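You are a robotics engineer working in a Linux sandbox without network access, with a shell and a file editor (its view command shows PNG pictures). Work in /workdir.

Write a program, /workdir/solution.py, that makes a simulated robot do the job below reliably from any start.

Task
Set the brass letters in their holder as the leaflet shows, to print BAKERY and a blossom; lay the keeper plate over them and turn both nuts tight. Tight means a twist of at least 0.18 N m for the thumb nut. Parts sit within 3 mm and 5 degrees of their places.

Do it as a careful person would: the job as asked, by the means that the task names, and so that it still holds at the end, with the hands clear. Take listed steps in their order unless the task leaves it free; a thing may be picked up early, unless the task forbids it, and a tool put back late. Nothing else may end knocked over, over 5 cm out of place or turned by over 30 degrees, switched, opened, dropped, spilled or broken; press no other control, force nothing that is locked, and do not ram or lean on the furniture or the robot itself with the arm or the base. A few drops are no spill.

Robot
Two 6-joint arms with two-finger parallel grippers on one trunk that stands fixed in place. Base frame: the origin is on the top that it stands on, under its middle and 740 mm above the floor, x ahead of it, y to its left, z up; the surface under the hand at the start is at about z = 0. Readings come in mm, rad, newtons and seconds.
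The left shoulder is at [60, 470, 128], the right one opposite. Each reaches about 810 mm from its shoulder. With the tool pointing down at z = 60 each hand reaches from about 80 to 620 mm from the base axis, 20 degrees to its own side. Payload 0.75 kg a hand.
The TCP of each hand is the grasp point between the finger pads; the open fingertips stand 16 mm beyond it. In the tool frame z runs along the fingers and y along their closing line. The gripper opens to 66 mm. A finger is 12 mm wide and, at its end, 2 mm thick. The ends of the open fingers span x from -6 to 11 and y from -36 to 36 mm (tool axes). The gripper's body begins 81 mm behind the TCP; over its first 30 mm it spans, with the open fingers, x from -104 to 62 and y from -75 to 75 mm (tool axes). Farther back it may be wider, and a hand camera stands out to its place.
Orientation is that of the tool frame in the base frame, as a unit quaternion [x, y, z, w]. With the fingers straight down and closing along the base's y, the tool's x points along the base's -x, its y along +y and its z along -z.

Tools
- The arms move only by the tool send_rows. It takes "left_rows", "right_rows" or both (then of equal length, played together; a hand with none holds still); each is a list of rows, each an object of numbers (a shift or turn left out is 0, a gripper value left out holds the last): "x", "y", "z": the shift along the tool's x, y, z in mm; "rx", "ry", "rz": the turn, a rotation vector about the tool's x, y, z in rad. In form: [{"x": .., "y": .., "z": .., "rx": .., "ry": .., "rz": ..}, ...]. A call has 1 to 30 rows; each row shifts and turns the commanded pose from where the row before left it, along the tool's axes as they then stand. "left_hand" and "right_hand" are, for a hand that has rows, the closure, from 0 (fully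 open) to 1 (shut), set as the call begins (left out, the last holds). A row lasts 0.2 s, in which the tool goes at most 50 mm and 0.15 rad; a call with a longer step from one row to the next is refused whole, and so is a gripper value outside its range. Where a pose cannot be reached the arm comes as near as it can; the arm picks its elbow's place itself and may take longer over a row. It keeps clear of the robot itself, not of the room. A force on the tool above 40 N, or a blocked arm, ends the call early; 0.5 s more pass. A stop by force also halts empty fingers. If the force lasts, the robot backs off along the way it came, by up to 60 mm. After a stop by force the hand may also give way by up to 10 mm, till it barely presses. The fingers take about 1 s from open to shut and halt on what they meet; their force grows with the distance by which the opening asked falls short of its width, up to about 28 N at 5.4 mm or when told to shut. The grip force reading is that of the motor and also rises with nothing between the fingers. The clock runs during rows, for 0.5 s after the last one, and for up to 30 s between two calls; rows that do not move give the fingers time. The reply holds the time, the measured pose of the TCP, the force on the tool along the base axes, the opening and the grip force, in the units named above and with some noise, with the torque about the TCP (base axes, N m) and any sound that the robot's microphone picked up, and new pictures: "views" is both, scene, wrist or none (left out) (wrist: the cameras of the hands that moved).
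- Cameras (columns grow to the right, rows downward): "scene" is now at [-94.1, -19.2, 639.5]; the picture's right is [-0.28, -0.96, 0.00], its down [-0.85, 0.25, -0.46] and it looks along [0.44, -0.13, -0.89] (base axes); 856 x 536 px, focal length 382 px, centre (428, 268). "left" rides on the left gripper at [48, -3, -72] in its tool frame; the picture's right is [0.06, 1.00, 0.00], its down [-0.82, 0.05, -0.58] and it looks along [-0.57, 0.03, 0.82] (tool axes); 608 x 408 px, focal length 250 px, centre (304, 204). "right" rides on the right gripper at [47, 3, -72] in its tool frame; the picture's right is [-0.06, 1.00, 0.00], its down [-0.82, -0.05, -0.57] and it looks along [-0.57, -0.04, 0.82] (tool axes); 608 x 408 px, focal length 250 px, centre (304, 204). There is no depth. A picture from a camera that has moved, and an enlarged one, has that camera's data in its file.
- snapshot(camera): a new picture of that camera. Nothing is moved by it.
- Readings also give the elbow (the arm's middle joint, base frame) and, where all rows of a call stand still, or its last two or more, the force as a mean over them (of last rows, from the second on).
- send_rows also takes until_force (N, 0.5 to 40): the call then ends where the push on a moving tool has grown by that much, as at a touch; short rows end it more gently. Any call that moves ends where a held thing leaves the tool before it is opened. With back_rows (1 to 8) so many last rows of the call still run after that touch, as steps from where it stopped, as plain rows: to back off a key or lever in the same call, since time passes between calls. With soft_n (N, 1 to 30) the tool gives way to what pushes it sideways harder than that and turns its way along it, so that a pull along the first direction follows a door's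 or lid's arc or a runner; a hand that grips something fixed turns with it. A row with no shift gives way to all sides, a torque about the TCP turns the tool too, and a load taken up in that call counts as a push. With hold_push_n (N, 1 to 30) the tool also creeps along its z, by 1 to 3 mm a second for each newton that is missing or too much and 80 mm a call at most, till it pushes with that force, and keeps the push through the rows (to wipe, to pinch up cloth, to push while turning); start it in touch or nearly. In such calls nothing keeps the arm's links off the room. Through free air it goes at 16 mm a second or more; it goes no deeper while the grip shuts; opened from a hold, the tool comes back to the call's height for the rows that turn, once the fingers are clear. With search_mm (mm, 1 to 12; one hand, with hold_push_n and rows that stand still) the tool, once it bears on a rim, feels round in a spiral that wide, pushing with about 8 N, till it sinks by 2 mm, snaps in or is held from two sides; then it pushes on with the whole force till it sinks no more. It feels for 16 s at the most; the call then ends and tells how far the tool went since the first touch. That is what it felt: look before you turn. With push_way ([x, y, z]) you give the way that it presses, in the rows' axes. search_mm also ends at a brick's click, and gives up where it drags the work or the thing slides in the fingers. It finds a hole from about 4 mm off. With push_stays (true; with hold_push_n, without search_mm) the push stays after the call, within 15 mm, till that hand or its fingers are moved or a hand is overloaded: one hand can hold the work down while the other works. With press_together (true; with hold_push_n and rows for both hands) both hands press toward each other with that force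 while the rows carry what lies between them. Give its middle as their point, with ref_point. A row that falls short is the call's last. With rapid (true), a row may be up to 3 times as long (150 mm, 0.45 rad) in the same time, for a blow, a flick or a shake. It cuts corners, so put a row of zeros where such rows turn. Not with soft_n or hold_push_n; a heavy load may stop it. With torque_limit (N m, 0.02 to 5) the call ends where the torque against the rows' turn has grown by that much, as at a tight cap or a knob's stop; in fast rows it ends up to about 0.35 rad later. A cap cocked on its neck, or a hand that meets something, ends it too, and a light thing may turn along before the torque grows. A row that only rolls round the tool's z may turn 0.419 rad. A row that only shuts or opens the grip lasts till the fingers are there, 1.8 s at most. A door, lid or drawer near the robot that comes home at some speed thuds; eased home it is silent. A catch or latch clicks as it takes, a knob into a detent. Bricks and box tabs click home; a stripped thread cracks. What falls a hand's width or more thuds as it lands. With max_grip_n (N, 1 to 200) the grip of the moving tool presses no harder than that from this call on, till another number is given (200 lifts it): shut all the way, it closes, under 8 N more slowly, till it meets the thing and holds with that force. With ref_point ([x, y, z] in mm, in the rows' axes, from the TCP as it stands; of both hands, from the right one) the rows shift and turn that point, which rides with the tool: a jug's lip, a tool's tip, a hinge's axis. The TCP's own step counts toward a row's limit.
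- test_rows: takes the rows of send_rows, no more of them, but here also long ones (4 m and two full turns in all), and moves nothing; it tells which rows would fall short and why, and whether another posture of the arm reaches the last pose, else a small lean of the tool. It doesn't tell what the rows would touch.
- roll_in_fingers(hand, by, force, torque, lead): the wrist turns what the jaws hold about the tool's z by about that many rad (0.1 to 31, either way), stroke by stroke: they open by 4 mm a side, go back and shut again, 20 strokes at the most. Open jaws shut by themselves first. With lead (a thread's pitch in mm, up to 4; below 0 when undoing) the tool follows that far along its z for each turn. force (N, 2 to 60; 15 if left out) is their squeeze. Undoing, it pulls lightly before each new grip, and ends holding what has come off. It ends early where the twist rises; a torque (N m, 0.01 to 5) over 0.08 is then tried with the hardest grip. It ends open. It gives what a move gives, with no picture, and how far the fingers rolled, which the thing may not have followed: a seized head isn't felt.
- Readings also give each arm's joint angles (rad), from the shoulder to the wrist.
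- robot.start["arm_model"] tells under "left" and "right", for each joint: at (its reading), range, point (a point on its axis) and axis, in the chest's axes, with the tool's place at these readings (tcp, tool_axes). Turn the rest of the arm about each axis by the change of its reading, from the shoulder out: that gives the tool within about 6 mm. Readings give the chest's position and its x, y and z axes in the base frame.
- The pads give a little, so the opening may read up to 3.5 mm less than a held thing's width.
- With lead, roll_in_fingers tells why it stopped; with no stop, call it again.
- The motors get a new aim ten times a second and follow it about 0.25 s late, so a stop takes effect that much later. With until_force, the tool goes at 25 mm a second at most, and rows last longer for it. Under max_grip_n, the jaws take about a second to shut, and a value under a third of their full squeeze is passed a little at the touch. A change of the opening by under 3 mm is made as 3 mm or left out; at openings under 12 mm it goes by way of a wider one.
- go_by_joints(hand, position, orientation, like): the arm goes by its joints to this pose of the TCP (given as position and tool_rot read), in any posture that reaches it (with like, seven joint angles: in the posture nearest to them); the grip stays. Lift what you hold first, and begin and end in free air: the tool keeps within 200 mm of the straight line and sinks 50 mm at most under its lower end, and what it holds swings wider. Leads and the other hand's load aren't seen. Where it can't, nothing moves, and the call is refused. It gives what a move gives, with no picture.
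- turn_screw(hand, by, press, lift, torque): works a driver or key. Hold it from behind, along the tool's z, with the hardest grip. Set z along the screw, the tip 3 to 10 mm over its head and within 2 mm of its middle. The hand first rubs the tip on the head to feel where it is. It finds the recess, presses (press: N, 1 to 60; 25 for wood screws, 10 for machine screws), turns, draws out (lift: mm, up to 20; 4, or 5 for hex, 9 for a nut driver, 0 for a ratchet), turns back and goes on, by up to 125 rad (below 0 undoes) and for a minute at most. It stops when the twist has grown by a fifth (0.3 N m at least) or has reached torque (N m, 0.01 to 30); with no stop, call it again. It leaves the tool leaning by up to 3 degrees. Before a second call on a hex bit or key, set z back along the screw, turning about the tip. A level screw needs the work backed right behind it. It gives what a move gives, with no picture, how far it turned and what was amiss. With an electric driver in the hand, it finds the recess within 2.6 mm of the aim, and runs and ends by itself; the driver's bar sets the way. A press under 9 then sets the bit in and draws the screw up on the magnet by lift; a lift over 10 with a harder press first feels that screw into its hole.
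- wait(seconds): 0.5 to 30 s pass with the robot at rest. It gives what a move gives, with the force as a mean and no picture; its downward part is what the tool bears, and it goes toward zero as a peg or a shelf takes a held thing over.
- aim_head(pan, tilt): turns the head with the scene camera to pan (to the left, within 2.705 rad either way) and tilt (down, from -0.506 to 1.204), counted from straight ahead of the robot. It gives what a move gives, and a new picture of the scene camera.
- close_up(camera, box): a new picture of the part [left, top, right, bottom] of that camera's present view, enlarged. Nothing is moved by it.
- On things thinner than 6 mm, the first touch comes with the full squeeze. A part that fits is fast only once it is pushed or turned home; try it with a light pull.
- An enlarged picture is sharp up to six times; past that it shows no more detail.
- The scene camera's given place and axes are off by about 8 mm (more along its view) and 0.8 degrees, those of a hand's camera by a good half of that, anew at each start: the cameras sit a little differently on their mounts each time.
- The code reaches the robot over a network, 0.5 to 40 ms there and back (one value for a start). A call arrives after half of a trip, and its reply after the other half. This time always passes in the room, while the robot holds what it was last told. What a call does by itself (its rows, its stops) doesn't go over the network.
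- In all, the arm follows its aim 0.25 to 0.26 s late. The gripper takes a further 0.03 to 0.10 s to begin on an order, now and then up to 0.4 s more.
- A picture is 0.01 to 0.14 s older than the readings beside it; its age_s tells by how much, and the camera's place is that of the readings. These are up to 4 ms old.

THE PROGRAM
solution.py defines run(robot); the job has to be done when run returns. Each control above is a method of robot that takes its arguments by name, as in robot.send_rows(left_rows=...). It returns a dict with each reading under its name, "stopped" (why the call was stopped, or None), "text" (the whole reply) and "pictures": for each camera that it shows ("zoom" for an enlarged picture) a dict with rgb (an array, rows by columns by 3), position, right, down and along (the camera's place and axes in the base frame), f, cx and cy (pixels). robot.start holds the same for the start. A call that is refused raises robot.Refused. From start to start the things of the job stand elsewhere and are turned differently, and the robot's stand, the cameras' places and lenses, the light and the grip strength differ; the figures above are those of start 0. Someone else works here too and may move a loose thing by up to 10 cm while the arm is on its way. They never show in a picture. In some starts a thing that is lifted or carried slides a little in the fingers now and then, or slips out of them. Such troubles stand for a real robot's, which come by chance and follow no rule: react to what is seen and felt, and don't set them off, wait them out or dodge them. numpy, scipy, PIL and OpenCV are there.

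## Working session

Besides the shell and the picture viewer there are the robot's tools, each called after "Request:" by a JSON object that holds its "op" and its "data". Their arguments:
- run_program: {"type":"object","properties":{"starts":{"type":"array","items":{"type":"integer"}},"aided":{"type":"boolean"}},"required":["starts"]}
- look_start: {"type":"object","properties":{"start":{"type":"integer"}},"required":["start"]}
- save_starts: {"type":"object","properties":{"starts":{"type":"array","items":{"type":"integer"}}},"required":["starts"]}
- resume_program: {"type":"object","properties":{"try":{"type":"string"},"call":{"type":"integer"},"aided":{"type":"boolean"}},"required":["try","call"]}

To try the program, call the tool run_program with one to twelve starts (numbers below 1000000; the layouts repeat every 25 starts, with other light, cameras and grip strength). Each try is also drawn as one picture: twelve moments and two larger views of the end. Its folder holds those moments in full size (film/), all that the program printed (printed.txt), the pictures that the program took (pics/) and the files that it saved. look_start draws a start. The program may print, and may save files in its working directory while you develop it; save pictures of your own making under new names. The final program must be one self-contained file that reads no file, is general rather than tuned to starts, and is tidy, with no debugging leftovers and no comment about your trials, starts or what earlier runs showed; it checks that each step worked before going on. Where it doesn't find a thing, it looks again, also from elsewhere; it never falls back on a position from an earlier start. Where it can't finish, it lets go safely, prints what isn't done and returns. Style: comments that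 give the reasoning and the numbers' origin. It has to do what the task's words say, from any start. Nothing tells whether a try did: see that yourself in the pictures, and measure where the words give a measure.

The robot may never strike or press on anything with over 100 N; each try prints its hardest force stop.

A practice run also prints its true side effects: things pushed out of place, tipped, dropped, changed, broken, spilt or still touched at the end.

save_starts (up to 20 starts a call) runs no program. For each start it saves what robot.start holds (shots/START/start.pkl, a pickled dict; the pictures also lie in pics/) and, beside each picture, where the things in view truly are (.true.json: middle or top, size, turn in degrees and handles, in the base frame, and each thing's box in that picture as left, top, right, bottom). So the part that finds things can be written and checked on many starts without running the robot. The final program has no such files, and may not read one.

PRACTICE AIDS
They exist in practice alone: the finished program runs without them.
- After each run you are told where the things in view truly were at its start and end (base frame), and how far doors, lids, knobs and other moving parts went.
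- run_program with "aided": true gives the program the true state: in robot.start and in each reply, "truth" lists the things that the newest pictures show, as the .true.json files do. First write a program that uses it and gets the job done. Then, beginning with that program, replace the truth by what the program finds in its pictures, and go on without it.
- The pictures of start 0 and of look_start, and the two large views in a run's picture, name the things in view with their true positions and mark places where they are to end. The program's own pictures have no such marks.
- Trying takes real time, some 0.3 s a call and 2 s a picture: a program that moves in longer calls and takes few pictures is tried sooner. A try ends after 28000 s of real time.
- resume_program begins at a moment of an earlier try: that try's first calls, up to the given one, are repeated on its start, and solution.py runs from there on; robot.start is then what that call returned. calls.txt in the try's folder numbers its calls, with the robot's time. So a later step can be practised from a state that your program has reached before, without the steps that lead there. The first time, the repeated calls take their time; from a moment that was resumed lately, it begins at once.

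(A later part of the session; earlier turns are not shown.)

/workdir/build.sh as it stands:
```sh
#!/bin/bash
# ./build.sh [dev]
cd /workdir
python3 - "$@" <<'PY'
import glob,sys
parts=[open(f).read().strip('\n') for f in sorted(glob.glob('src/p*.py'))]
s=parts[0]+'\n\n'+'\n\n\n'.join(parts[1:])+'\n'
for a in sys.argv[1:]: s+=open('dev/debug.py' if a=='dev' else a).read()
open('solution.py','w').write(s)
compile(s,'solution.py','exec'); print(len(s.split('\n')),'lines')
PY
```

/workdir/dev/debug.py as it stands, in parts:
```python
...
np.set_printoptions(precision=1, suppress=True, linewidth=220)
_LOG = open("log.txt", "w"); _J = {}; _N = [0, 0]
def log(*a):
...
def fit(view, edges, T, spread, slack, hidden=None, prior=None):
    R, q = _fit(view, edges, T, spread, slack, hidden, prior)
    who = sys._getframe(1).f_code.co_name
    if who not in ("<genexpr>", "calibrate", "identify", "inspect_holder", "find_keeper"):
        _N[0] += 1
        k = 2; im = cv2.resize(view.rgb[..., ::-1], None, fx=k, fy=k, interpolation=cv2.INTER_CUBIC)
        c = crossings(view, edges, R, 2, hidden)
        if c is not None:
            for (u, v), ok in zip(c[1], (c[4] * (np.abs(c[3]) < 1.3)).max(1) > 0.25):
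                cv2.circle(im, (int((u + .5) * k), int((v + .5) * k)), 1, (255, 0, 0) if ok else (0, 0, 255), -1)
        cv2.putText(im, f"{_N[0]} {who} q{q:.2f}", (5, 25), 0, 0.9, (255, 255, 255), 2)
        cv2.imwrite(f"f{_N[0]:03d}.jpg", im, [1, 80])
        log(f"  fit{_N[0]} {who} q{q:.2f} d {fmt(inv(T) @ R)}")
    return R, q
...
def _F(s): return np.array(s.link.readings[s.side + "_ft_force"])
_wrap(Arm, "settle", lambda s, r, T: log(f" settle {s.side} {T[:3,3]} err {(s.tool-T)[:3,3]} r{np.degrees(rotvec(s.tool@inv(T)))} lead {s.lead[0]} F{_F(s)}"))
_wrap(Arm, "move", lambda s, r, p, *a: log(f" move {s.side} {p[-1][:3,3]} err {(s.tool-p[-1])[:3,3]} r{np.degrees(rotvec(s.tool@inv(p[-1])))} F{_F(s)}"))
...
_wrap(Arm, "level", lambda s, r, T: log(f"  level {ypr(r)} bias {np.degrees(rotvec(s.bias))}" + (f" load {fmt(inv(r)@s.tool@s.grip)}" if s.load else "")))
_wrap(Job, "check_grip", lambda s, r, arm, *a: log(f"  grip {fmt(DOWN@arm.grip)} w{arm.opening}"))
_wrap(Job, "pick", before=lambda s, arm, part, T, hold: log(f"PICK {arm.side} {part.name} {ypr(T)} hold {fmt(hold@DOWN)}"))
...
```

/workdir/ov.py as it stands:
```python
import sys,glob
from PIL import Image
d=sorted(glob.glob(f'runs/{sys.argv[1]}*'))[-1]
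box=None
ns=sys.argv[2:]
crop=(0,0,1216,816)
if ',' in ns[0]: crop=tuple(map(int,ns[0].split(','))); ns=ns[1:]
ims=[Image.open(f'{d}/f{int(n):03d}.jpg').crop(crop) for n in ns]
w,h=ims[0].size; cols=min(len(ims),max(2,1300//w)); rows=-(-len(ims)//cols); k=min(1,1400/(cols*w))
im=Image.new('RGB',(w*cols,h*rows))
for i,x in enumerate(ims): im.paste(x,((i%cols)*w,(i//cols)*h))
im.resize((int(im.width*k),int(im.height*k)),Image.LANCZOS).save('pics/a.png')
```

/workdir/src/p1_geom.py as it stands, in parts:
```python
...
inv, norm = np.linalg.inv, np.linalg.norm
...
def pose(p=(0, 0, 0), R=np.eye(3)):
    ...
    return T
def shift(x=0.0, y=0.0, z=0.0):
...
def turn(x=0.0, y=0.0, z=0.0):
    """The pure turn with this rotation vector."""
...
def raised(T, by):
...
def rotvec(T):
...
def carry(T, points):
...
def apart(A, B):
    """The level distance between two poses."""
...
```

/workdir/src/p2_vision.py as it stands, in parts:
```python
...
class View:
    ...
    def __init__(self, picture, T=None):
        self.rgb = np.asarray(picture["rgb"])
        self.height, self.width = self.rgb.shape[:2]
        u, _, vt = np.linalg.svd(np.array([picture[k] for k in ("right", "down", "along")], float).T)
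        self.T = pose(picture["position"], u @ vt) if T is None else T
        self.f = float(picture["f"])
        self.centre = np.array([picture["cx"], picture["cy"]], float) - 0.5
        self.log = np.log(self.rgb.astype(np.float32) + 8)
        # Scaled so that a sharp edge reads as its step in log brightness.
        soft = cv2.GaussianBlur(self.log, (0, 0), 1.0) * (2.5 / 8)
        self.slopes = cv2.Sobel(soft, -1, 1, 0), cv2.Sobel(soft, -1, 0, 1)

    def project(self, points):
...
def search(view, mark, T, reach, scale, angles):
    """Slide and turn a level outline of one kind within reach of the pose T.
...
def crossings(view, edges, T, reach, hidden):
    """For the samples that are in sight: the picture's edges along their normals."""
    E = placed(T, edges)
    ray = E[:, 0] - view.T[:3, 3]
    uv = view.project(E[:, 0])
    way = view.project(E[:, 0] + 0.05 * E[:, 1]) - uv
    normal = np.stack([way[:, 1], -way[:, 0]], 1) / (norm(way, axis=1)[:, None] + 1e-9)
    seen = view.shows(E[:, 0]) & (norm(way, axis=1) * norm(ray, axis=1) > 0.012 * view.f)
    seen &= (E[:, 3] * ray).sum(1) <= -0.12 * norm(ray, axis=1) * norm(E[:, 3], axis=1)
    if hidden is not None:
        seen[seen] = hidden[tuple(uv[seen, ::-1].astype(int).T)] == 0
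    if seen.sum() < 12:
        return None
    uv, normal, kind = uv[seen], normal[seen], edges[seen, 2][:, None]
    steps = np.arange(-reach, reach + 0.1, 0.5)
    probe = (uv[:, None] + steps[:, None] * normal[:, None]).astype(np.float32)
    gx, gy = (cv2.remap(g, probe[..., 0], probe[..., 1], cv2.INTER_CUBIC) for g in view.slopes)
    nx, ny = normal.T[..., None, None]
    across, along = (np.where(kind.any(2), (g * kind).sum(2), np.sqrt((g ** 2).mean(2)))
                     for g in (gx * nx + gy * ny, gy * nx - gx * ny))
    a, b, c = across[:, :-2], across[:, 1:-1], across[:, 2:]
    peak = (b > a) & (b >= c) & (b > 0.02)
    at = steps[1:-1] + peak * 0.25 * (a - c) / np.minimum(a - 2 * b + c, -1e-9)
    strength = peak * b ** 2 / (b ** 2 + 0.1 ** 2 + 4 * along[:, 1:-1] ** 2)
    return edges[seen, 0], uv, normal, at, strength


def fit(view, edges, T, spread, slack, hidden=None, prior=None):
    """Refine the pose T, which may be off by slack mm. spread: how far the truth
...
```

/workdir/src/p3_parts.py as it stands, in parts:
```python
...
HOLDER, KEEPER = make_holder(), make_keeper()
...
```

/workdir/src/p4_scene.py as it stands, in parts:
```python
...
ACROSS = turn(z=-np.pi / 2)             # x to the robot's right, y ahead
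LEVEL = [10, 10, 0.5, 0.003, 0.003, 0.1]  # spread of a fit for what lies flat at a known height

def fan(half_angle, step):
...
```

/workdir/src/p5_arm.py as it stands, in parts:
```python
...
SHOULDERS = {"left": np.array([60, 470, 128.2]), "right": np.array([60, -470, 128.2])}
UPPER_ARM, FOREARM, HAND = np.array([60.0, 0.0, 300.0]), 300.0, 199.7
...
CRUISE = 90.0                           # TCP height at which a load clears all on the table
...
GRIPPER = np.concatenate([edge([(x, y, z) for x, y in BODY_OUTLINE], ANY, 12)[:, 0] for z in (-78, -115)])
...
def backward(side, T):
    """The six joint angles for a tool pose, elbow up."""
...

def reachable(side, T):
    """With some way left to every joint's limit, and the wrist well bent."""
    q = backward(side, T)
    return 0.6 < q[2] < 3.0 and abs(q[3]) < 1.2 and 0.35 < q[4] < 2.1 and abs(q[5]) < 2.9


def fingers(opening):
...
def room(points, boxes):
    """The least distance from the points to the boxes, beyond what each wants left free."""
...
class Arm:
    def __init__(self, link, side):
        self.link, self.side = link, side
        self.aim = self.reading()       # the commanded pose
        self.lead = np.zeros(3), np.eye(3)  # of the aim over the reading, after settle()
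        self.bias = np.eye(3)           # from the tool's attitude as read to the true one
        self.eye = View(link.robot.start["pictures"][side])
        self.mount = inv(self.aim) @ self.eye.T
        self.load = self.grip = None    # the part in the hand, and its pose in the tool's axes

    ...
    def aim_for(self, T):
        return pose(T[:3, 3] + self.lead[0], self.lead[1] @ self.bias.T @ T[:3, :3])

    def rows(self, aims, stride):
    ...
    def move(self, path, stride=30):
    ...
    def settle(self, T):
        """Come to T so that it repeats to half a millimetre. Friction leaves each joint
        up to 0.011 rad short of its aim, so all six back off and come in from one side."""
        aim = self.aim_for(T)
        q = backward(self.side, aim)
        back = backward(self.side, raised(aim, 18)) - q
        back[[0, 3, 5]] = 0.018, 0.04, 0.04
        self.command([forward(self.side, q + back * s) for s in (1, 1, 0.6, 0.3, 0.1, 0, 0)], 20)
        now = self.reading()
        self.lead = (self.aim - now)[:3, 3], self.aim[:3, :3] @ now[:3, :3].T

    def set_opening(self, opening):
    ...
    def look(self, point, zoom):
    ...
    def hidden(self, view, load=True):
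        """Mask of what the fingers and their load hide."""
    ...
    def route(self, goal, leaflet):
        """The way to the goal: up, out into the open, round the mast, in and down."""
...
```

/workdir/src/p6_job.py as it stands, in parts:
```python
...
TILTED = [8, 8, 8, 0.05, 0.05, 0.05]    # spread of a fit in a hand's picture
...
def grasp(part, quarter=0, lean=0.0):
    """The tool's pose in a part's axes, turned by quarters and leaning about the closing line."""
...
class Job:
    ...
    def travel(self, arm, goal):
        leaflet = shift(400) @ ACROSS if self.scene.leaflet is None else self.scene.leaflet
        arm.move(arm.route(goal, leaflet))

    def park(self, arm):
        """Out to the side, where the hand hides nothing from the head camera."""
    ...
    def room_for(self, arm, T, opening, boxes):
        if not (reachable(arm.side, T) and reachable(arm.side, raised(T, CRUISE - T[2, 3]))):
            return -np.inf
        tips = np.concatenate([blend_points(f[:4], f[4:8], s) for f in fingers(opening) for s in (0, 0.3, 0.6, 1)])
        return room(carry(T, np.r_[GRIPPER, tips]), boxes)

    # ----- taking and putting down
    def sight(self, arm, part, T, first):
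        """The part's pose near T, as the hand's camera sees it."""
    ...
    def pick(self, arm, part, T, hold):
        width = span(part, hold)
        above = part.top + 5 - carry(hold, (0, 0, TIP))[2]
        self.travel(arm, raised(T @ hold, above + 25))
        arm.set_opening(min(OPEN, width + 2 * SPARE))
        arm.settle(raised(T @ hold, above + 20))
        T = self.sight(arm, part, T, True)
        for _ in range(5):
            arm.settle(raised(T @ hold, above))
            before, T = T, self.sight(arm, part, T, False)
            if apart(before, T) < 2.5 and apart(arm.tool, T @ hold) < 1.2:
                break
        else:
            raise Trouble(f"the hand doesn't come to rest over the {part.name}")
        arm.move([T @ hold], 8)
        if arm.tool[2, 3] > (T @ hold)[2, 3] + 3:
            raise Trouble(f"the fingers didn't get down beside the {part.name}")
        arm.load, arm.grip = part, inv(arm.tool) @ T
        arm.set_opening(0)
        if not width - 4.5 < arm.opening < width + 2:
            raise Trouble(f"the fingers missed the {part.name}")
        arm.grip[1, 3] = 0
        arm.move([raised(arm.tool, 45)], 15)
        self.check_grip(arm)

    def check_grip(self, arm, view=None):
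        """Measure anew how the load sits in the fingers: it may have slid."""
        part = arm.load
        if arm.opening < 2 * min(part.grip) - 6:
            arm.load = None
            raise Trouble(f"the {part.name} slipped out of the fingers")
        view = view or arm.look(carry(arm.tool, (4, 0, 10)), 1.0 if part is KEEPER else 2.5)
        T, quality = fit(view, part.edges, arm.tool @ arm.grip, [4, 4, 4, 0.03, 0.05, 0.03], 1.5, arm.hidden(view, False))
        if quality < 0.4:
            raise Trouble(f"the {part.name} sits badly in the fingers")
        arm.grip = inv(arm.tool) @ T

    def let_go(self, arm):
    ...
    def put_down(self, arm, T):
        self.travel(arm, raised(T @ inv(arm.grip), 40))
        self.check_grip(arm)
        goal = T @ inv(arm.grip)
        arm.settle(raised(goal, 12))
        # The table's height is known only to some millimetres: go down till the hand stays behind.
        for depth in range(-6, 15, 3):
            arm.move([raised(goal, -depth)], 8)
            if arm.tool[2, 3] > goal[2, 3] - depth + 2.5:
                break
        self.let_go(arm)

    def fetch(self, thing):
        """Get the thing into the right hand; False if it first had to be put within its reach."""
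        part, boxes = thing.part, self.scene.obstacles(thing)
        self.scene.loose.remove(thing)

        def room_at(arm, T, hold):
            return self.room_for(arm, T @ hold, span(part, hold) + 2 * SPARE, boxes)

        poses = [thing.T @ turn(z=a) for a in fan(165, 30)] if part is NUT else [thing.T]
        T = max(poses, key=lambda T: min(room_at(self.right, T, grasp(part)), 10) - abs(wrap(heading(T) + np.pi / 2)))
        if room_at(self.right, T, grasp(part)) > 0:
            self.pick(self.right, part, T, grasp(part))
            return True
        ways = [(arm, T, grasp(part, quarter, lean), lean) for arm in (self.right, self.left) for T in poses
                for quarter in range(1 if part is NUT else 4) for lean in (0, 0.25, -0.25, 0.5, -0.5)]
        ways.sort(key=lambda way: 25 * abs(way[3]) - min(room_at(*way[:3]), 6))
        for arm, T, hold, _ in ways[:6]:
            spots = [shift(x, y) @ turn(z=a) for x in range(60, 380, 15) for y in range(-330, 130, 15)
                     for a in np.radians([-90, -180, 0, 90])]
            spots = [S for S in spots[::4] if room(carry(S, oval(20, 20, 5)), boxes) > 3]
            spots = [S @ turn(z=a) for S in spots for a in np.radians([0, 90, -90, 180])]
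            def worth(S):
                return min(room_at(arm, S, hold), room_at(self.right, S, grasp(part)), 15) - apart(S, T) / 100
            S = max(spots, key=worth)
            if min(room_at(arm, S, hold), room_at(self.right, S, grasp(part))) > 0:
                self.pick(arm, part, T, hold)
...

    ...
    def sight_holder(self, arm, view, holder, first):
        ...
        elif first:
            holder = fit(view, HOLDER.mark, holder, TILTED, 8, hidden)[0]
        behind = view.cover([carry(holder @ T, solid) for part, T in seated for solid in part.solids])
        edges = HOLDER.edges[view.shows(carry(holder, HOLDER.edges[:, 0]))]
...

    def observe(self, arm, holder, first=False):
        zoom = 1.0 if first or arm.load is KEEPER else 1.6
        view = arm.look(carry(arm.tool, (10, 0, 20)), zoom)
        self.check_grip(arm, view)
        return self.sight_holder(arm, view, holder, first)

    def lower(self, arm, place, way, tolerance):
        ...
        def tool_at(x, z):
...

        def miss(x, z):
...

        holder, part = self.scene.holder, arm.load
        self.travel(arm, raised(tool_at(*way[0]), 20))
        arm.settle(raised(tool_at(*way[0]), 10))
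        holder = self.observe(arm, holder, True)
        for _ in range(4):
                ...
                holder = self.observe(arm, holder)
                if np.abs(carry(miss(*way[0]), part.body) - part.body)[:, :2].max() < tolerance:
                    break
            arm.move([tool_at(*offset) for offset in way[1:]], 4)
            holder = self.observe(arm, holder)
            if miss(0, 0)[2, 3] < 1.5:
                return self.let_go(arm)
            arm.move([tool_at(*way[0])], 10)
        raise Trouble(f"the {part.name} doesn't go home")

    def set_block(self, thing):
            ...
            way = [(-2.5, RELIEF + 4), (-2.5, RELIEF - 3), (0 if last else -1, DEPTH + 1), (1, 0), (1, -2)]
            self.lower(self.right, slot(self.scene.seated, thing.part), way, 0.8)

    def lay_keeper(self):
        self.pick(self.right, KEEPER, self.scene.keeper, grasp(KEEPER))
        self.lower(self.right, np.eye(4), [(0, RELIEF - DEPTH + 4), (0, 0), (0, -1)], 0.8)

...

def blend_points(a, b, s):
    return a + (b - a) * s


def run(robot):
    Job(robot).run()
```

View /workdir/pics/a.png

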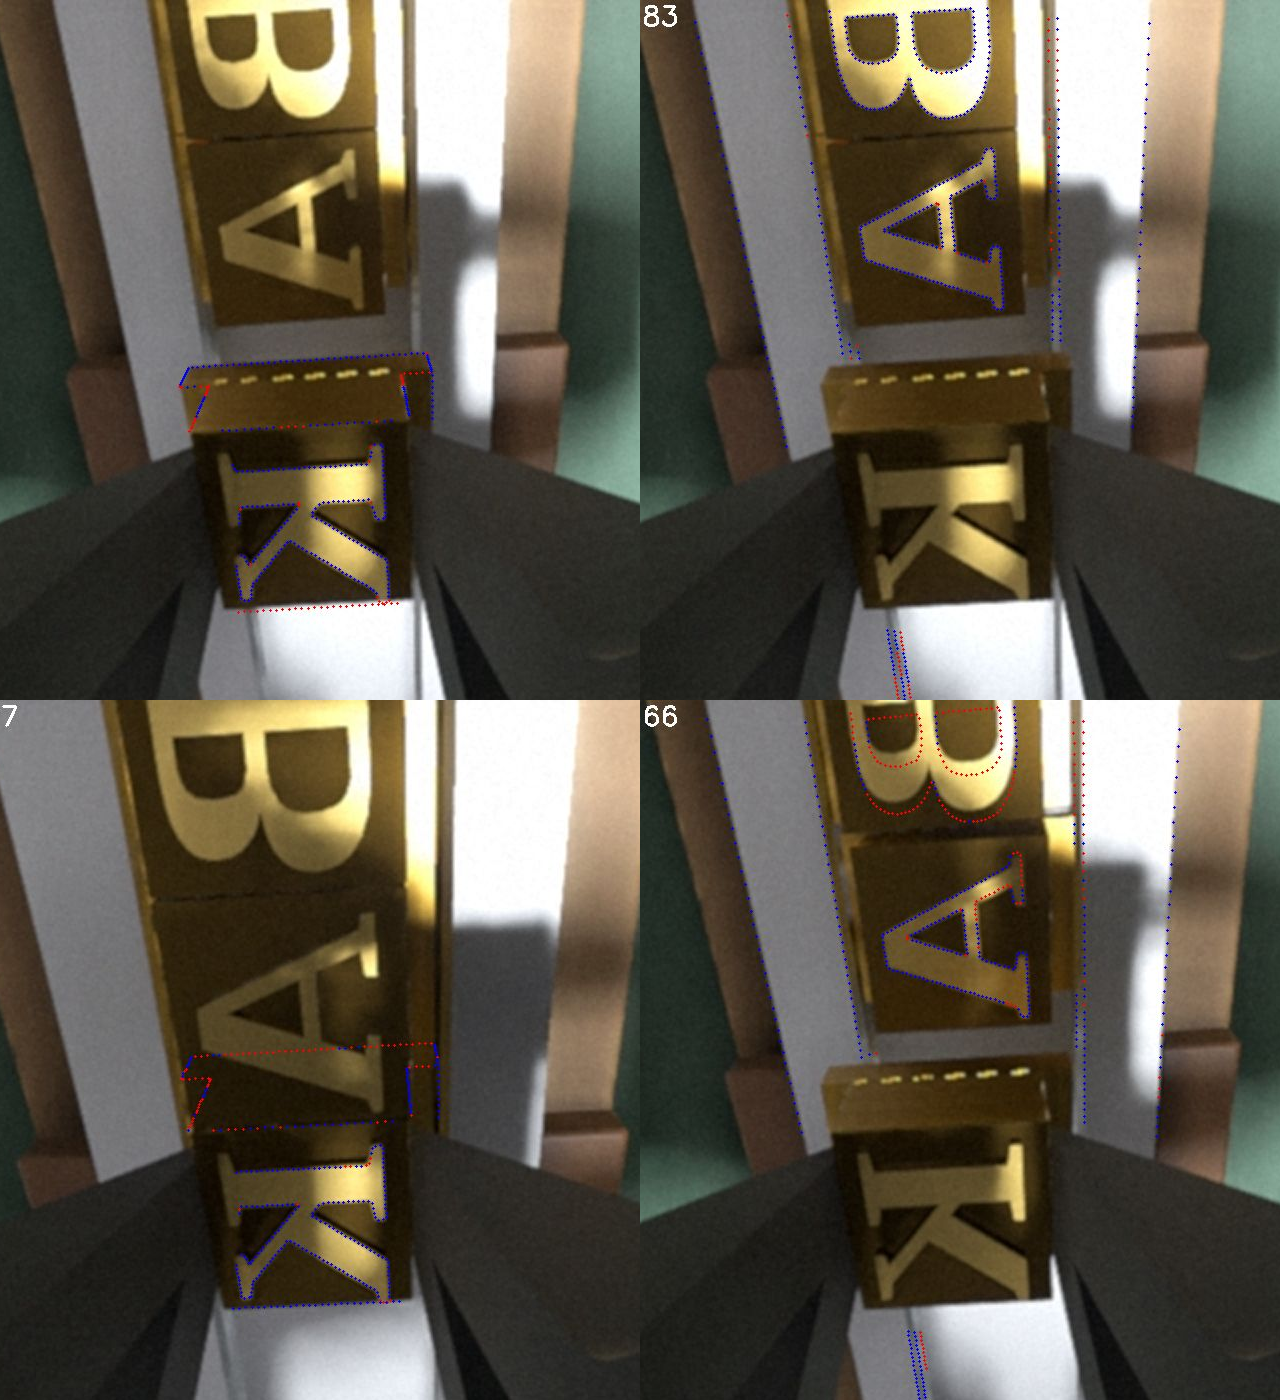

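```bash
cd /workdir && python3 - <<'EOF'
def sub(f,*pairs):
    s=open(f).read()
    for a,b in zip(pairs[::2],pairs[1::2]):
        assert s.count(a)==1,(f,a,s.count(a))
        s=s.replace(a,b)
    open(f,'w').write(s)
open('/workdir/dev/sub.py','w').write('''def sub(f,*pairs):
    s=open(f).read()
    for a,b in zip(pairs[::2],pairs[1::2]):
        assert s.count(a)==1,(f,a,s.count(a))
        s=s.replace(a,b)
    open(f,'w').write(s)
''')
sub('src/p2_vision.py',
"""        # Scaled so that a sharp edge reads as its step in log brightness.
        soft = cv2.GaussianBlur(self.log, (0, 0), 1.0) * (2.5 / 8)
        self.slopes = cv2.Sobel(soft, -1, 1, 0), cv2.Sobel(soft, -1, 0, 1)
""","""        soft = cv2.GaussianBlur(self.rgb.astype(np.float32) + 8, (0, 0), 1.0)
        self.light = soft.mean(2)
        # Scaled so that a sharp edge reads about as its step in log brightness.
        self.slopes = [cv2.Sobel(soft, -1, *way) / soft * (2.5 / 8) for way in ((1, 0), (0, 1))]
""",
"""    gx, gy = (cv2.remap(g, probe[..., 0], probe[..., 1], cv2.INTER_CUBIC) for g in view.slopes)
""","""    gx, gy, light = (cv2.remap(g, probe[..., 0], probe[..., 1], cv2.INTER_CUBIC) for g in (*view.slopes, view.light))
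""",
"""    a, b, c = across[:, :-2], across[:, 1:-1], across[:, 2:]
    peak = (b > a) & (b >= c) & (b > 0.02)
    at = steps[1:-1] + peak * 0.25 * (a - c) / np.minimum(a - 2 * b + c, -1e-9)
    strength = peak * b ** 2 / (b ** 2 + 0.1 ** 2 + 4 * along[:, 1:-1] ** 2)
""","""    # The place comes from the plain slope: that of the log would make bright things too large.
    a, b, c = ((across * light)[:, k:k + len(steps) - 2] for k in range(3))
    across, along = across[:, 1:-1], along[:, 1:-1]
    peak = (b > a) & (b >= c) & (across > 0.02)
    at = steps[1:-1] + peak * 0.25 * (a - c) / np.minimum(a - 2 * b + c, -1e-9)
    strength = peak * across ** 2 / (across ** 2 + 0.1 ** 2 + 4 * along ** 2)
""")
sub('src/p4_scene.py',
"LEVEL = [10, 10, 0.5, 0.003, 0.003, 0.1]  #","LEVEL = [10, 10, 1e-3, 1e-5, 1e-5, 0.1]  #")
sub('src/p5_arm.py',
'''def reachable(side, T):
    """With some way left to every joint's limit, and the wrist well bent."""
    q = backward(side, T)
    return 0.6 < q[2] < 3.0 and abs(q[3]) < 1.2 and 0.35 < q[4] < 2.1 and abs(q[5]) < 2.9
''','''def leeway(side, T):
    """How far (mm, a rad counting as 60) the arm is from its full stretch and its joints' limits."""
    q = backward(side, T)
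    stretch = norm(T[:3, 3] - HAND * T[:3, 2] - SHOULDERS[side])
    return min(585 - stretch, 60 * min(3.0 - q[2], 1.2 - abs(q[3]), q[4] - 0.35, 2.1 - q[4], 2.9 - abs(q[5])))
''',
"""        self.lead = np.zeros(3), np.eye(3)  # of the aim over the reading, after settle()
""","""        self.lead = np.zeros(6)         # of the aim over the reading, since the last settle()
        self.leads = []                 # the same for each settle() at this place
        self.error = np.zeros(3)        # from where the survey put a part to where the hand found it
""",
"""        return pose(T[:3, 3] + self.lead[0], self.lead[1] @ self.bias.T @ T[:3, :3])
""","""        return pose(T[:3, 3] + self.lead[:3], turn(*self.lead[3:])[:3, :3] @ self.bias.T @ T[:3, :3])
""",
"""        aim = self.aim_for(T)
        q = backward""","""        if self.leads:
            self.lead = np.mean(self.leads[-4:], 0)
        aim = self.aim_for(T)
        q = backward""",
"""        back[[0, 3, 5]] = 0.018, 0.04, 0.04
""","""        back[[0, 1, 3, 5]] = 0.018, min(back[1], -0.032), 0.04, 0.04
""",
"""        self.lead = (self.aim - now)[:3, 3], self.aim[:3, :3] @ now[:3, :3].T
""","""        self.lead = np.r_[(self.aim - now)[:3, 3], rotvec(self.aim @ inv(now))]
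        self.leads.append(self.lead)
""")
sub('src/p6_job.py',
"""        arm.move(arm.route(goal, leaflet))
""","""        arm.move(arm.route(goal, leaflet))
        arm.leads = []
""",
"""        if not (reachable(arm.side, T) and reachable(arm.side, raised(T, CRUISE - T[2, 3]))):
            return -np.inf
        tips = np.concatenate([blend_points(f[:4], f[4:8], s) for f in fingers(opening) for s in (0, 0.3, 0.6, 1)])
        return room(carry(T, np.r_[GRIPPER, tips]), boxes)
""","""        reach = min(leeway(arm.side, T), leeway(arm.side, raised(T, CRUISE - T[2, 3])))
        if reach < 0:
            return reach - 100
        tips = [f[:4] + (f[4:8] - f[:4]) * s for f in fingers(opening) for s in (0, 0.3, 0.6, 1)]
        return min(reach, room(carry(T, np.concatenate([GRIPPER, *tips])), boxes))
""",
"""def blend_points(a, b, s):
    return a + (b - a) * s


""","",
"""        T = self.sight(arm, part, T, True)
        for _ in range(5):
""","""        surveyed, T = T, self.sight(arm, part, T, True)
        arm.error = (T - surveyed)[:3, 3]
        for _ in range(6):
""",
"apart(arm.tool, T @ hold) < 1.2","apart(arm.tool, T @ hold) < 1.5",
"""        arm.move([raised(arm.tool, 45)], 15)
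        self.check_grip(arm)

    def check_grip(self, arm, view=None):""","""        arm.move([raised(arm.tool, 55)], 15)
        self.check_grip(arm)

    def check_grip(self, arm, view=None, down=False):""",
"""        T, quality = fit(view, part.edges, arm.tool @ arm.grip, [4, 4, 4, 0.03, 0.05, 0.03], 1.5, arm.hidden(view, False))
""","""        # Once it is down only its top shows, and it can only have been pushed up.
        edges, spread = (part.mark, [0.05, 0.3, 4, 1e-4, 1e-4, 0.01]) if down else (part.edges, [4, 4, 4, 0.03, 0.05, 0.03])
        T, quality = fit(view, edges, arm.tool @ arm.grip, spread, 1.5, arm.hidden(view, False))
""",
"""        self.travel(arm, raised(T @ inv(arm.grip), 40))
""","""        T = shift(*arm.error) @ T
        self.travel(arm, raised(T @ inv(arm.grip), 40))
""",
"""    def observe(self, arm, holder, first=False):
        zoom = 1.0 if first or arm.load is KEEPER else 1.6
        view = arm.look(carry(arm.tool, (10, 0, 20)), zoom)
        self.check_grip(arm, view)
""","""    def observe(self, arm, holder, first=False, down=False):
        zoom = 1.0 if first or arm.load is KEEPER else 2.0
        view = arm.look(carry(arm.tool, (14, 0, 20)), zoom)
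        self.check_grip(arm, view if zoom > 1 or arm.load is KEEPER else None, down)
""",
"""                if np.abs(carry(miss(*way[0]), part.body) - part.body)[:, :2].max() < tolerance:
                    break
            arm.move([tool_at(*offset) for offset in way[1:]], 4)
            holder = self.observe(arm, holder)
            if miss(0, 0)[2, 3] < 1.5:
                return self.let_go(arm)
            arm.move([tool_at(*way[0])], 10)
""","""                if (np.abs(carry(miss(*way[0]), part.body) - part.body)[:, :2] < tolerance).all():
                    break
            arm.move([tool_at(*offset) for offset in way[1:]], 4)
            holder = self.observe(arm, holder, down=True)
            if miss(0, 0)[2, 3] < 2.5:
                return self.let_go(arm)
            arm.move([tool_at(2 * way[0][0], 6), tool_at(2 * way[0][0], way[0][1] + 10)], 10)
""",
"way, 0.8)","way, (1.5, 0.8))",
"(0, -1)], 0.8)","(0, -1)], (0.9, 0.9))",
"""            if min(room_at(arm, S, hold), room_at(self.right, S, grasp(part))) > 0:""","""            if min(room_at(arm, S, hold), room_at(self.right, S, grasp(part))) > 2:""",
"grasp(part)), 15) - apart(S, T) / 100","grasp(part)), 25) - apart(S, T) / 100")
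sub('dev/debug.py',
"lead {s.lead[0]}","lead {s.lead[:3]}",
"""        log(f"  fit{_N[0]}""","""        pickle.dump((dict(rgb=cv2.imencode(".png", view.rgb)[1], position=view.T[:3, 3], right=view.T[:3, 0], down=view.T[:3, 1], along=view.T[:3, 2], f=view.f, cx=view.centre[0] + .5, cy=view.centre[1] + .5), edges.astype(np.float32), T, spread, slack, None if hidden is None else cv2.imencode(".png", hidden)[1], who), open(f"f{_N[0]:03d}.pkl", "wb")) if _RAW else None
        log(f"  fit{_N[0]}""",
"_J = {};","_J = {}; _RAW = True;",
"lambda s, r, arm, *a: log(f\"  grip","lambda s, r, arm, *a, **k: log(f\"  grip")
EOF
./build.sh dev; df -h /workdir | tail -1; du -sh runs; ls runs/011_start0 | grep -v "^f[0-9]"; du -sh runs/011_start0/pics
```

```text
1055 lines
/dev/vda        252G  2.1G   80G   3% /
525M	runs
calls.txt
film
film.png
log.txt
pics
printed.txt
solution.py
89M	runs/011_start0/pics
```

Request:
{"op": "run_program", "data": {"starts": [0]}}

```text
start 0: the program ran to its end; ended at 97 s after 67 calls; force stops 0; side effects: type b is still touched; picture: runs/012_start0/film.png
truly, at the start (base frame, mm): letter b block middle [324.0, 171.0, 12.0], turned 20.0 degrees; letter a block middle [-9.0, -131.0, 12.0], turned 118.0 degrees; letter k block middle [179.0, 214.0, 12.0], turned -90.0 degrees; letter e block middle [277.0, 20.0, 12.0], turned -103.0 degrees; letter r block middle [223.0, -477.0, 12.0], turned 126.0 degrees; letter y block middle [154.0, 119.0, 12.0], turned -99.0 degrees; blossom block middle [201.0, -341.0, 12.0], turned -2.0 degrees; keeper plate middle [255.0, -193.0, 17.0], turned -91.0 degrees; thumb nut middle [101.0, 333.0, 5.0], turned 2.0 degrees; thumb nut middle [288.0, -357.0, 5.0], turned 45.0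 degrees; leaflet middle [478.0, -164.0, 133.0], turned -102.0 degrees; keeper rest middle [255.0, -193.0, 7.0], turned -91.0 degrees; type holder middle [160.0, -110.0, 20.0], turned -90.0 degrees; letter p block middle [70.0, 80.0, 12.0], turned -86.0 degrees; letter f block middle [80.0, -380.0, 12.0], turned -85.0 degrees; gold foil reel middle [560.0, -440.0, 50.0], turned 90.0 degrees
truly, at the end (base frame, mm): letter b block middle [160.0, -162.0, 59.0], turned -89.0 degrees; letter a block middle [-9.0, -131.0, 12.0], turned 118.0 degrees; letter k block middle [179.0, 214.0, 12.0], turned -90.0 degrees; letter e block middle [277.0, 20.0, 12.0], turned -103.0 degrees; letter r block middle [223.0, -477.0, 12.0], turned 126.0 degrees; letter y block middle [154.0, 119.0, 12.0], turned -99.0 degrees; blossom block middle [201.0, -341.0, 12.0], turned -2.0 degrees; keeper plate middle [255.0, -193.0, 17.0], turned -91.0 degrees; thumb nut middle [101.0, 333.0, 5.0], turned 2.0 degrees; type holder middle [160.0, -110.0, 20.0], turned -90.0 degrees; keeper rest middle [255.0, -193.0, 7.0], turned -91.0 degrees; letter f block middle [80.0, -380.0, 12.0], turned -85.0 degrees; letter p block middle [70.0, 80.0, 12.0], turned -86.0 degrees; cake slice blank right side middle [218.0, 642.0, 1.0], turned to -0.0 degrees (shut 90.0, open 0.0); cake slice blank right ear middle [109.0, 610.0, 1.0], turned to -0.0 degrees (shut 107.0, open 0.0); leaflet middle [478.0, -164.0, 133.0], turned -102.0 degrees
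truly, parts that move: cake slice blank right side turns from 90 (shut) to 0 (open) degrees: -0 at the start, -0 to -0 on the way, -0 at the end; cake slice blank right ear turns from 107 (shut) to 0 (open) degrees: -0 at the start, -0 to -0 on the way, -0 at the end
the hand's camera doesn't make out the holder
```

```bash
cd /workdir && tail -12 runs/012_start0/log.txt | cut -c1-170; grep -A22 "PICK right B" runs/011_start0/log.txt | tail -1;  sed -n 335,350p runs/011_start0/log.txt | grep "fit\|level" | cut -c1-170; python3 ov.py 012 $(ls runs/012_start0/f*.jpg | tail -2 | sed 's/.*f0*\([0-9]*\).jpg/\1/')
```

```text
[61 t90]  opening 0.0 -> 20.3
[62 t92]  move right [326.2  -4.1  78.9] err [ -1.7  -4.5 -23.1] r[-2.2  1.1  0.1] F[ 0.3  1.7 -4.7]
[63 t92]   fit8 check_grip q0.91 d [0.1 0.  1.9] r[-0.1  0.3  0. ]
[63 t92]   grip [  5.    0.  -22.8] r[ 0.2  0.4 -0.3] w20.3
[64 t96]  move right [ 160.3 -161.    83.4] err [ 4.3 -2.5 -5.3] r[-0.2 -0.3 -0.2] F[ 1.6  1.7 -0.2]
[65 t97]  settle right [ 160.3 -161.    73.4] err [ 0.2 -0.3 -2.2] r[ 0.2 -0.2 -0.1] lead [ 0.3 -2.4 -3.7] F[-0.7  0.2  1.2]
[67 t97]   fit9 check_grip q0.88 d [-0.   0.   0.1] r[0.1 0.  0.1]
[67 t97]   grip [  5.    0.1 -22.7] r[ 0.2  0.4 -0.1] w20.3
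[67 t97]   fit10 sight_holder q0.56 d [-11.4   0.6   8.8] r[-1.3  3.4  0. ]
[67 t97]   fit11 sight_holder q0.36 d [-2.  -0.4  1.2] r[1.1 1.1 0.2]
[67 t97] TROUBLE the hand's camera doesn't make out the holder
[67 t97] END cpu 21.060963548
[284 t413]  settle right [ 160.6 -166.3   70.5] err [ 0.9 -0.3 -0.4] r[0.1 0.1 0. ] lead [ 1.4 -3.1 -3.5] F[0.2 0.7 0.9]
[283 t411]   fit56 sight_holder q0.95 d [ 4.3  4.9 -1.3] r[ 1.2 -0.6 -1.3]
[283 t411]   fit57 sight_holder q0.63 d [ 1.  -0.3  0.4] r[0.1 0.2 0.2]
[283 t411]   level [ 161.6 -114.1   24.6] h-91.3 tilt[-0. -0.] bias [ 1.3 -0.5 -0. ] load [48.7 -1.3 42.8] r[0.  2.1 1. ]
[285 t413]   fit58 check_grip q0.86 d [ 0.3 -0.1  0.7] r[-0.4 -0.   0.2]
[285 t413]   fit59 sight_holder q0.80 d [-0.1 -0.3  0.2] r[0.  1.7 0.2]
[285 t413]   level [ 161.2 -115.3   23.3] h-91.1 tilt[ 0. -0.] bias [-0.4 -0.5 -0. ] load [56.9  0.9 21.5] r[-0.5 -1.7  0. ]
[287 t415]   fit60 check_grip q0.84 d [0.  0.  0.1] r[ 0.   0.1 -0.1]
[287 t415]   fit61 sight_holder q0.78 d [-0.2  0.5 -1.3] r[ 0.6 -0.7 -0.2]
[287 t415]   level [ 161.2 -114.6   22.6] h-91.3 tilt[-0. -0.] bias [ 0.3  0.2 -0. ] load [57.3  0.5 19.8] r[-0.6  0.8 -0. ]
[289 t417]   fit62 check_grip q0.74 d [-1.6  0.8 -1. ] r[ 1.7  2.7 -0.4]
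```

View /workdir/pics/a.png

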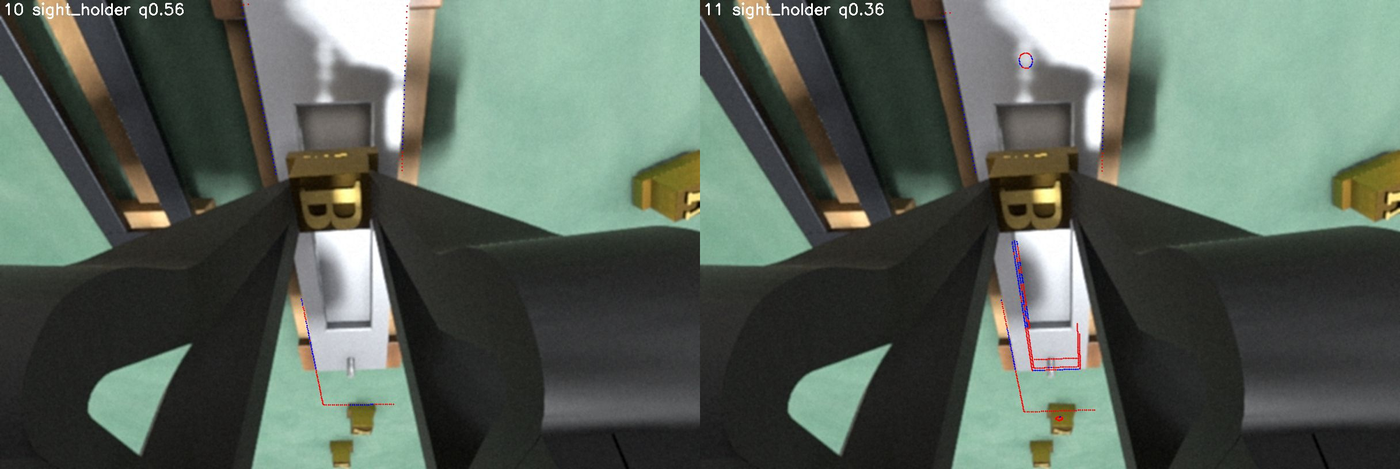

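```bash
cd /workdir && python3 - <<'EOF'
exec(open('dev/sub.py').read())
sub('src/p6_job.py',
"""            holder = fit(view, HOLDER.mark, holder, TILTED, 8, hidden)[0]
""","""            end = HOLDER.mark[HOLDER.mark[:, 0, 0] > 40]
            holder = search(view, end, holder, 18, 0.8, fan(6, 1))[0]
            holder = fit(view, HOLDER.mark, holder, TILTED, 2.5, hidden)[0]
""",
"""        self.travel(arm, raised(tool_at(*way[0]), 20))
        arm.settle(raised(tool_at(*way[0]), 10))
""","""        # An empty holder is known by its end, which shows only from further along.
        lookout = tool_at(0 if self.scene.seated else 40, way[0][1] + 10)
        self.travel(arm, raised(lookout, 10))
        arm.settle(lookout)
""")
EOF
./build.sh dev; rm -rf runs/011_start0/pics; head -3 runs/012_start0/calls.txt | cut -c1-200
```

```text
1059 lines
1 5.8 s send_rows
2 5.8 s close_up
3 10.6 s send_rows
```

Request:
{"op": "run_program", "data": {"starts": [0]}}

```text
start 0: the program ran to its end; ended at 534 s after 351 calls; force stops 0; side effects: type nut1 is still touched; picture: runs/013_start0/film.png
truly, at the start (base frame, mm): letter b block middle [324.0, 171.0, 12.0], turned 20.0 degrees; letter a block middle [-9.0, -131.0, 12.0], turned 118.0 degrees; letter k block middle [179.0, 214.0, 12.0], turned -90.0 degrees; letter e block middle [277.0, 20.0, 12.0], turned -103.0 degrees; letter r block middle [223.0, -477.0, 12.0], turned 126.0 degrees; letter y block middle [154.0, 119.0, 12.0], turned -99.0 degrees; blossom block middle [201.0, -341.0, 12.0], turned -2.0 degrees; keeper plate middle [255.0, -193.0, 17.0], turned -91.0 degrees; thumb nut middle [101.0, 333.0, 5.0], turned 2.0 degrees; thumb nut middle [288.0, -357.0, 5.0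], turned 45.0 degrees; leaflet middle [478.0, -164.0, 133.0], turned -102.0 degrees; keeper rest middle [255.0, -193.0, 7.0], turned -91.0 degrees; type holder middle [160.0, -110.0, 20.0], turned -90.0 degrees; letter p block middle [70.0, 80.0, 12.0], turned -86.0 degrees; letter f block middle [80.0, -380.0, 12.0], turned -85.0 degrees; gold foil reel middle [560.0, -440.0, 50.0], turned 90.0 degrees
truly, at the end (base frame, mm): letter b block middle [160.0, -170.0, 26.0], turned -90.0 degrees; letter a block middle [160.0, -151.0, 26.0], turned -90.0 degrees; letter k block middle [160.0, -131.0, 26.0], turned -90.0 degrees; letter e block middle [160.0, -111.0, 26.0], turned -90.0 degrees; letter r block middle [160.0, -93.0, 26.0], turned -90.0 degrees; letter y block middle [160.0, -73.0, 26.0], turned -90.0 degrees; blossom block middle [160.0, -52.0, 26.0], turned 90.0 degrees; keeper plate middle [161.0, -111.0, 24.0], turned -90.0 degrees; thumb nut middle [101.0, 333.0, 5.0], turned 2.0 degrees; thumb nut middle [281.0, -363.0, 52.0], turned 44.0 degrees; keeper rest middle [255.0, -193.0, 7.0], turned -91.0 degrees; letter f block middle [80.0, -380.0, 12.0], turned -85.0 degrees; cake slice blank right side middle [218.0, 642.0, 1.0], turned to -0.0 degrees (shut 90.0, open 0.0); leaflet middle [478.0, -164.0, 133.0], turned -102.0 degrees; type holder middle [160.0, -110.0, 20.0], turned -90.0 degrees; gold foil reel middle [560.0, -440.0, 50.0], turned 90.0 degrees
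truly, parts that move: cake slice blank right side turns from 90 (shut) to 0 (open) degrees: -0 at the start, -0 to -0 on the way, -0 at the end; cake slice blank right ear turns from 107 (shut) to 0 (open) degrees: -0 at the start, -0 to -0 on the way, -0 at the end
```

```bash
cd /workdir && cat > brief.py <<'EOF'
import sys,glob,re
for d in sorted(glob.glob(f'runs/{sys.argv[1]}*')):
    L=open(d+'/log.txt').read().split('\n'); out=[]; last=''; n=0; seated=''; qs=[]
    for l in L:
        m=re.match(r'\[(\d+) t(\d+)\] *(.*)',l)
        if not m:
            if l: out.append(l)
            continue
        c,t,x=m.groups()
        if x.startswith('PICK'): w=x.split(); out.append(f'|{c} {w[1][0].upper()}:{w[2][:3]}'); n=0
        elif x.startswith('settle'): n+=1
        elif x.startswith('PUT'): out.append('put')
        elif x.startswith('opening 0'): out.append(f's{n}'); n=0
        elif x.startswith('level') and 'load' in x: last=x.split('load')[1]
        elif x.startswith('DOWN'): out.append(f's{n}'+re.sub(r'\s+',' ',x[4:]).replace('[ ','[')); n=0
        elif x.startswith('TROUBLE') or x.startswith('reply') and '-r' in sys.argv: out.append(f'<<{c} {x[:150]}>>')
        elif x.startswith('NUT'): out.append(x)
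        elif x.startswith('seated'): seated=x
        elif x.startswith('END'): out.append(f'END t{t} c{c} {x[4:12]}')
    print(d[5:],' '.join(out)); 
    if '-s' in sys.argv: print('  ',seated)
EOF
python3 brief.py 013 -s; grep "load" runs/013_start0/log.txt | sed 's/level.*bias/b/' | cut -c1-100 | awk '{$1=$1};1' | paste - - ; n=$(grep -n "PICK right keeper" runs/013_start0/log.txt | cut -d: -f1); sed -n "$n,\$p" runs/013_start0/log.txt | grep "fit\|search\|grip\|move\|open" | head -32 | cut -c1-130
```

```text
013_start0 |22 L:B s3 put |51 R:B s2 |79 R:A s2 |107 L:K s3 put |136 R:K s3 |171 R:E s3 |201 R:R s2 |226 L:Y s2 put |253 R:Y s3 |282 R:blo s2 |312 R:kee s3 |340 R:nut s2 END t534 c351 cpu 52.3
   seated B:1.74,0.2,0.2 A:-0.13,0.2,0.3 K:-0.21,0.3,0.1 E:-0.09,0.3,0.4 R:-0.13,-0.0,0.3 Y:-0.18,0.3,0.2 bl:-0.51,0.6,0.1
[66 t96] b [ 1. -0.8 -0. ] load [95.2 1.3 24. ] r[0. 1.3 1.6]	[68 t98] b [ 0.5 -0.5 -0. ] load [57.1 2.1 22. ] r[-0.3 -0.3 -0.1]
[70 t101] b [ 0.4 -0.4 -0. ] load [56.9 -0.6 20.2] r[-0. 0.1 -0.1]	[72 t103] b [ 0.9 0.3 -0. ] load [59.5 -0. -6.8] r[-0.5 0.5 0.4]
[93 t139] b [ 1.4 0.1 -0. ] load [38.6 -1.2 29.3] r[-1.2 0.7 1.2]	[95 t141] b [ 0.3 -0. -0. ] load [38.9 -1.2 18.7] r[ 0.3 -1.3 0.3]
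[97 t143] b [ 0.5 -0.1 -0. ] load [39. 1.1 20.6] r[-0.1 0.2 -0.1]	[99 t145] b [ 0.4 -0.1 -0. ] load [39.7 -0.2 20. ] r[-0.2 -0.2 0.2]
[101 t148] b [ 0.9 0. -0. ] load [41.6 -0. -6.7] r[0.1 0.5 0.8]	[153 t233] b [ 1.2 0.5 -0. ] load [18. -0.1 27.6] r[-1.2 1.8 1.2]
[155 t236] b [ 0.3 -0. -0. ] load [18.3 1.2 19.5] r[ 0.7 -0.9 -0.3]	[157 t238] b [-0. -0.1 -0. ] load [19.5 -1.1 18.6] r[-0.1 -0.3 -0. ]
[159 t240] b [ 0.1 -0.1 -0. ] load [19.4 -1.9 17.8] r[-0.1 0.1 0.1]	[161 t242] b [ 0.1 -0.1 -0. ] load [18.5 -0.4 20. ] r[ 0.1 -0. -0.1]
[163 t245] b [ 1.3 -0.2 -0. ] load [20.8 0.2 -6.4] r[0.3 1.6 0.5]	[187 t283] b [ 1.2 0.5 -0. ] load [-0.7 0.8 27.3] r[-0.8 1.2 1.1]
[189 t285] b [ 0.2 -0. -0. ] load [-0.3 1.1 19.1] r[ 0.6 -1.1 -0.2]	[191 t287] b [ 0.2 -0.1 -0. ] load [-0.3 1.3 19.7] r[0.2 0. 0.2]
[193 t289] b [ 0. -0.1 -0. ] load [-0.8 -0.4 19.4] r[-0.2 -0.3 0.1]	[195 t292] b [ 1.4 -0.2 -0. ] load [ 1.4 0.4 -6.4] r[0.3 1.8 0.5]
[215 t325] b [ 0.9 0.6 -0. ] load [-20.4 -3. 29.3] r[-2. 1.5 1.1]	[217 t327] b [ 1.1 -0.2 -0. ] load [-18.2 0. 20.6] r[1. 0.1 0. ]
[219 t330] b [ 1.2 -0.1 -0. ] load [-17.1 0.2 -6.7] r[0.3 0.4 0.4]	[270 t414] b [ 1.1 0.3 -0. ] load [-41.2 -1.9 29.6] r[-0.9 1.5 1. ]
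[272 t416] b [ 0.6 -0.1 -0. ] load [-40.1 1.1 19.8] r[ 0.4 -0.5 -0. ]	[274 t418] b [ 0.6 -0.1 -0. ] load [-39.9 -0.6 19.6] r[-0.3 0.1 0.1]
[276 t420] b [ 1.1 -0.2 -0. ] load [-37. 0.5 -7.1] r[0.1 0.8 0.3]	[296 t452] b [ 1. 0.2 -0. ] load [-59.1 -1.5 27. ] r[-1. 0.4 1.1]
[298 t455] b [ 1.1 -0.1 -0. ] load [-57.2 -0.8 21.4] r[ 0.2 -0.2 -0. ]	[300 t457] b [ 1.1 -0.2 -0. ] load [-58.1 -0.9 18.1] r[ 0. -0. 0.2]
[302 t459] b [ 0.8 -0.1 -0. ] load [-59.4 -0.3 20.5] r[-0.2 -0.1 -0.3]	[304 t462] b [ 1.1 -0.2 -0. ] load [-56.9 0.5 -6.7] r[0.2 0.1 0.5]
[327 t498] b [ 1.1 -0.5 -0. ] load [-3.3 -0.1 26.1] r[-0.4 -0. 1.6]	[329 t501] b [ 1.1 0.4 -0. ] load [ 1.5 0.1 19.4] r[-0.6 -0.1 -0.1]
[331 t503] b [ 1.1 0.5 -0. ] load [-0.4 0.2 20.2] r[-0.2 -0.1 -0. ]	[333 t505] b [ 1. 0.2 -0. ] load [-0.8 0.9 -0.3] r[0.4 0.4 0.3]
[313 t481]  move right [ 255.3 -188.5   65. ] err [ 3.3 -0.6  2.6] r[ 0.4 -0.3 -0.5] F[ 1.1 -0.2  1.7]
[314 t483]  opening 62.0 -> 62.3
[316 t485]   search sight s0.40 d [ 1.3 -0.7  0. ] r[ 0.  0. -1.]
[316 t485]   fit104 sight q0.76 d [-0.9 -0.2 -0.2] r[-0.8  0.4 -0.4]
[318 t487]   fit105 sight q0.76 d [-0.3  0.2  0.4] r[ 0.2 -0.2 -0.2]
[320 t489]   fit106 sight q0.77 d [ 0.3  0.  -0. ] r[-0.   0.1 -0.1]
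[321 t490]  move right [ 255.4 -189.2   30.5] err [ 1.3 -1.   0.8] r[-0.1  0.1  0.1] F[1.  1.2 2. ]
[322 t492]  opening 0.0 -> 47.2
[323 t494]  move right [ 257.  -190.8   85.3] err [ -3.4  -6.1 -12.6] r[-1.5  1.1  0.1] F[-1.1  0.7 -4.4]
[324 t494]   fit107 check_grip q0.84 d [-0.7  0.   0.7] r[ 0.   0.6 -0.1]
[324 t494]   grip [  2.6   0.  -16.4] r[ 0.1  0.8 -0.2] w47.2
[325 t496]  move right [ 160.2 -106.5   77.1] err [ 3.5 -2.4 -1.6] r[-0.2 -0.1  0.5] F[-0.3  0.6  1. ]
[327 t498]   fit108 check_grip q0.78 d [-0.1 -0.   0.2] r[-0.2 -0.1 -0. ]
[327 t498]   grip [  2.5   0.  -16.3] r[-0.   0.7 -0.3] w47.2
[327 t498]   search sight_holder s0.68 d [3.3 0.7 0. ] r[-0. -0. -1.]
[327 t498]   fit109 sight_holder q0.96 d [ 0.4 -0.1  1.5] r[ 0.3 -0.2 -0.5]
[329 t501]   fit110 check_grip q0.70 d [-0.2 -0.1  0. ] r[ 0.3 -0.  -0. ]
[329 t501]   grip [  2.3  -0.  -16.2] r[ 0.3  0.6 -0.3] w47.2
[329 t501]   fit111 sight_holder q0.95 d [0.2 0.3 0.2] r[ 0.9 -0.  -0.1]
[331 t503]   fit112 check_grip q0.73 d [ 0.1  0.  -0. ] r[-0.1  0.   0. ]
[331 t503]   grip [  2.4   0.  -16.2] r[ 0.2  0.7 -0.3] w47.2
[331 t503]   fit113 sight_holder q0.96 d [-0.  -0.2 -0.2] r[0.1 0.  0.1]
[332 t505]  move right [ 160.2 -110.5   37.7] err [1.3 0.5 1. ] r[ 0.5 -0.1  0.1] F[0.6 1.9 0.2]
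[333 t505]   fit114 check_grip q0.83 d [ 0.   0.2 -0.4] r[-0.  -0.   0.1]
[333 t505]   grip [  2.4   0.3 -16.7] r[ 0.2  0.7 -0.1] w47.2
[333 t505]   fit115 sight_holder q0.98 d [ 0.2  0.6 -0.1] r[-0.3  0.1  0. ]
[334 t507]  opening 61.2 -> 61.2
[335 t508]  move right [ 162.6 -111.2   78.2] err [ -2.2  -8.6 -11.8] r[-1.7  0.4 -0.1] F[ 0.  -0.3 -3.4]
[336 t513]  move right [ 270. -470.  220.] err [ -3.9   0.1 -10.1] r[0.7 1.  0.7] F[-0.9 -0.8 -1.9]
[342 t524]  move right [ 287.4 -357.1   56.5] err [ 3.4 -0.1  3. ] r[ 0.5 -0.2  0.2] F[-0.3  0.6  1.4]
[343 t526]  opening 40.0 -> 40.2
[345 t528]   search sight s0.77 d [-2.  0. -0.] r[-0.  0. -0.]
```

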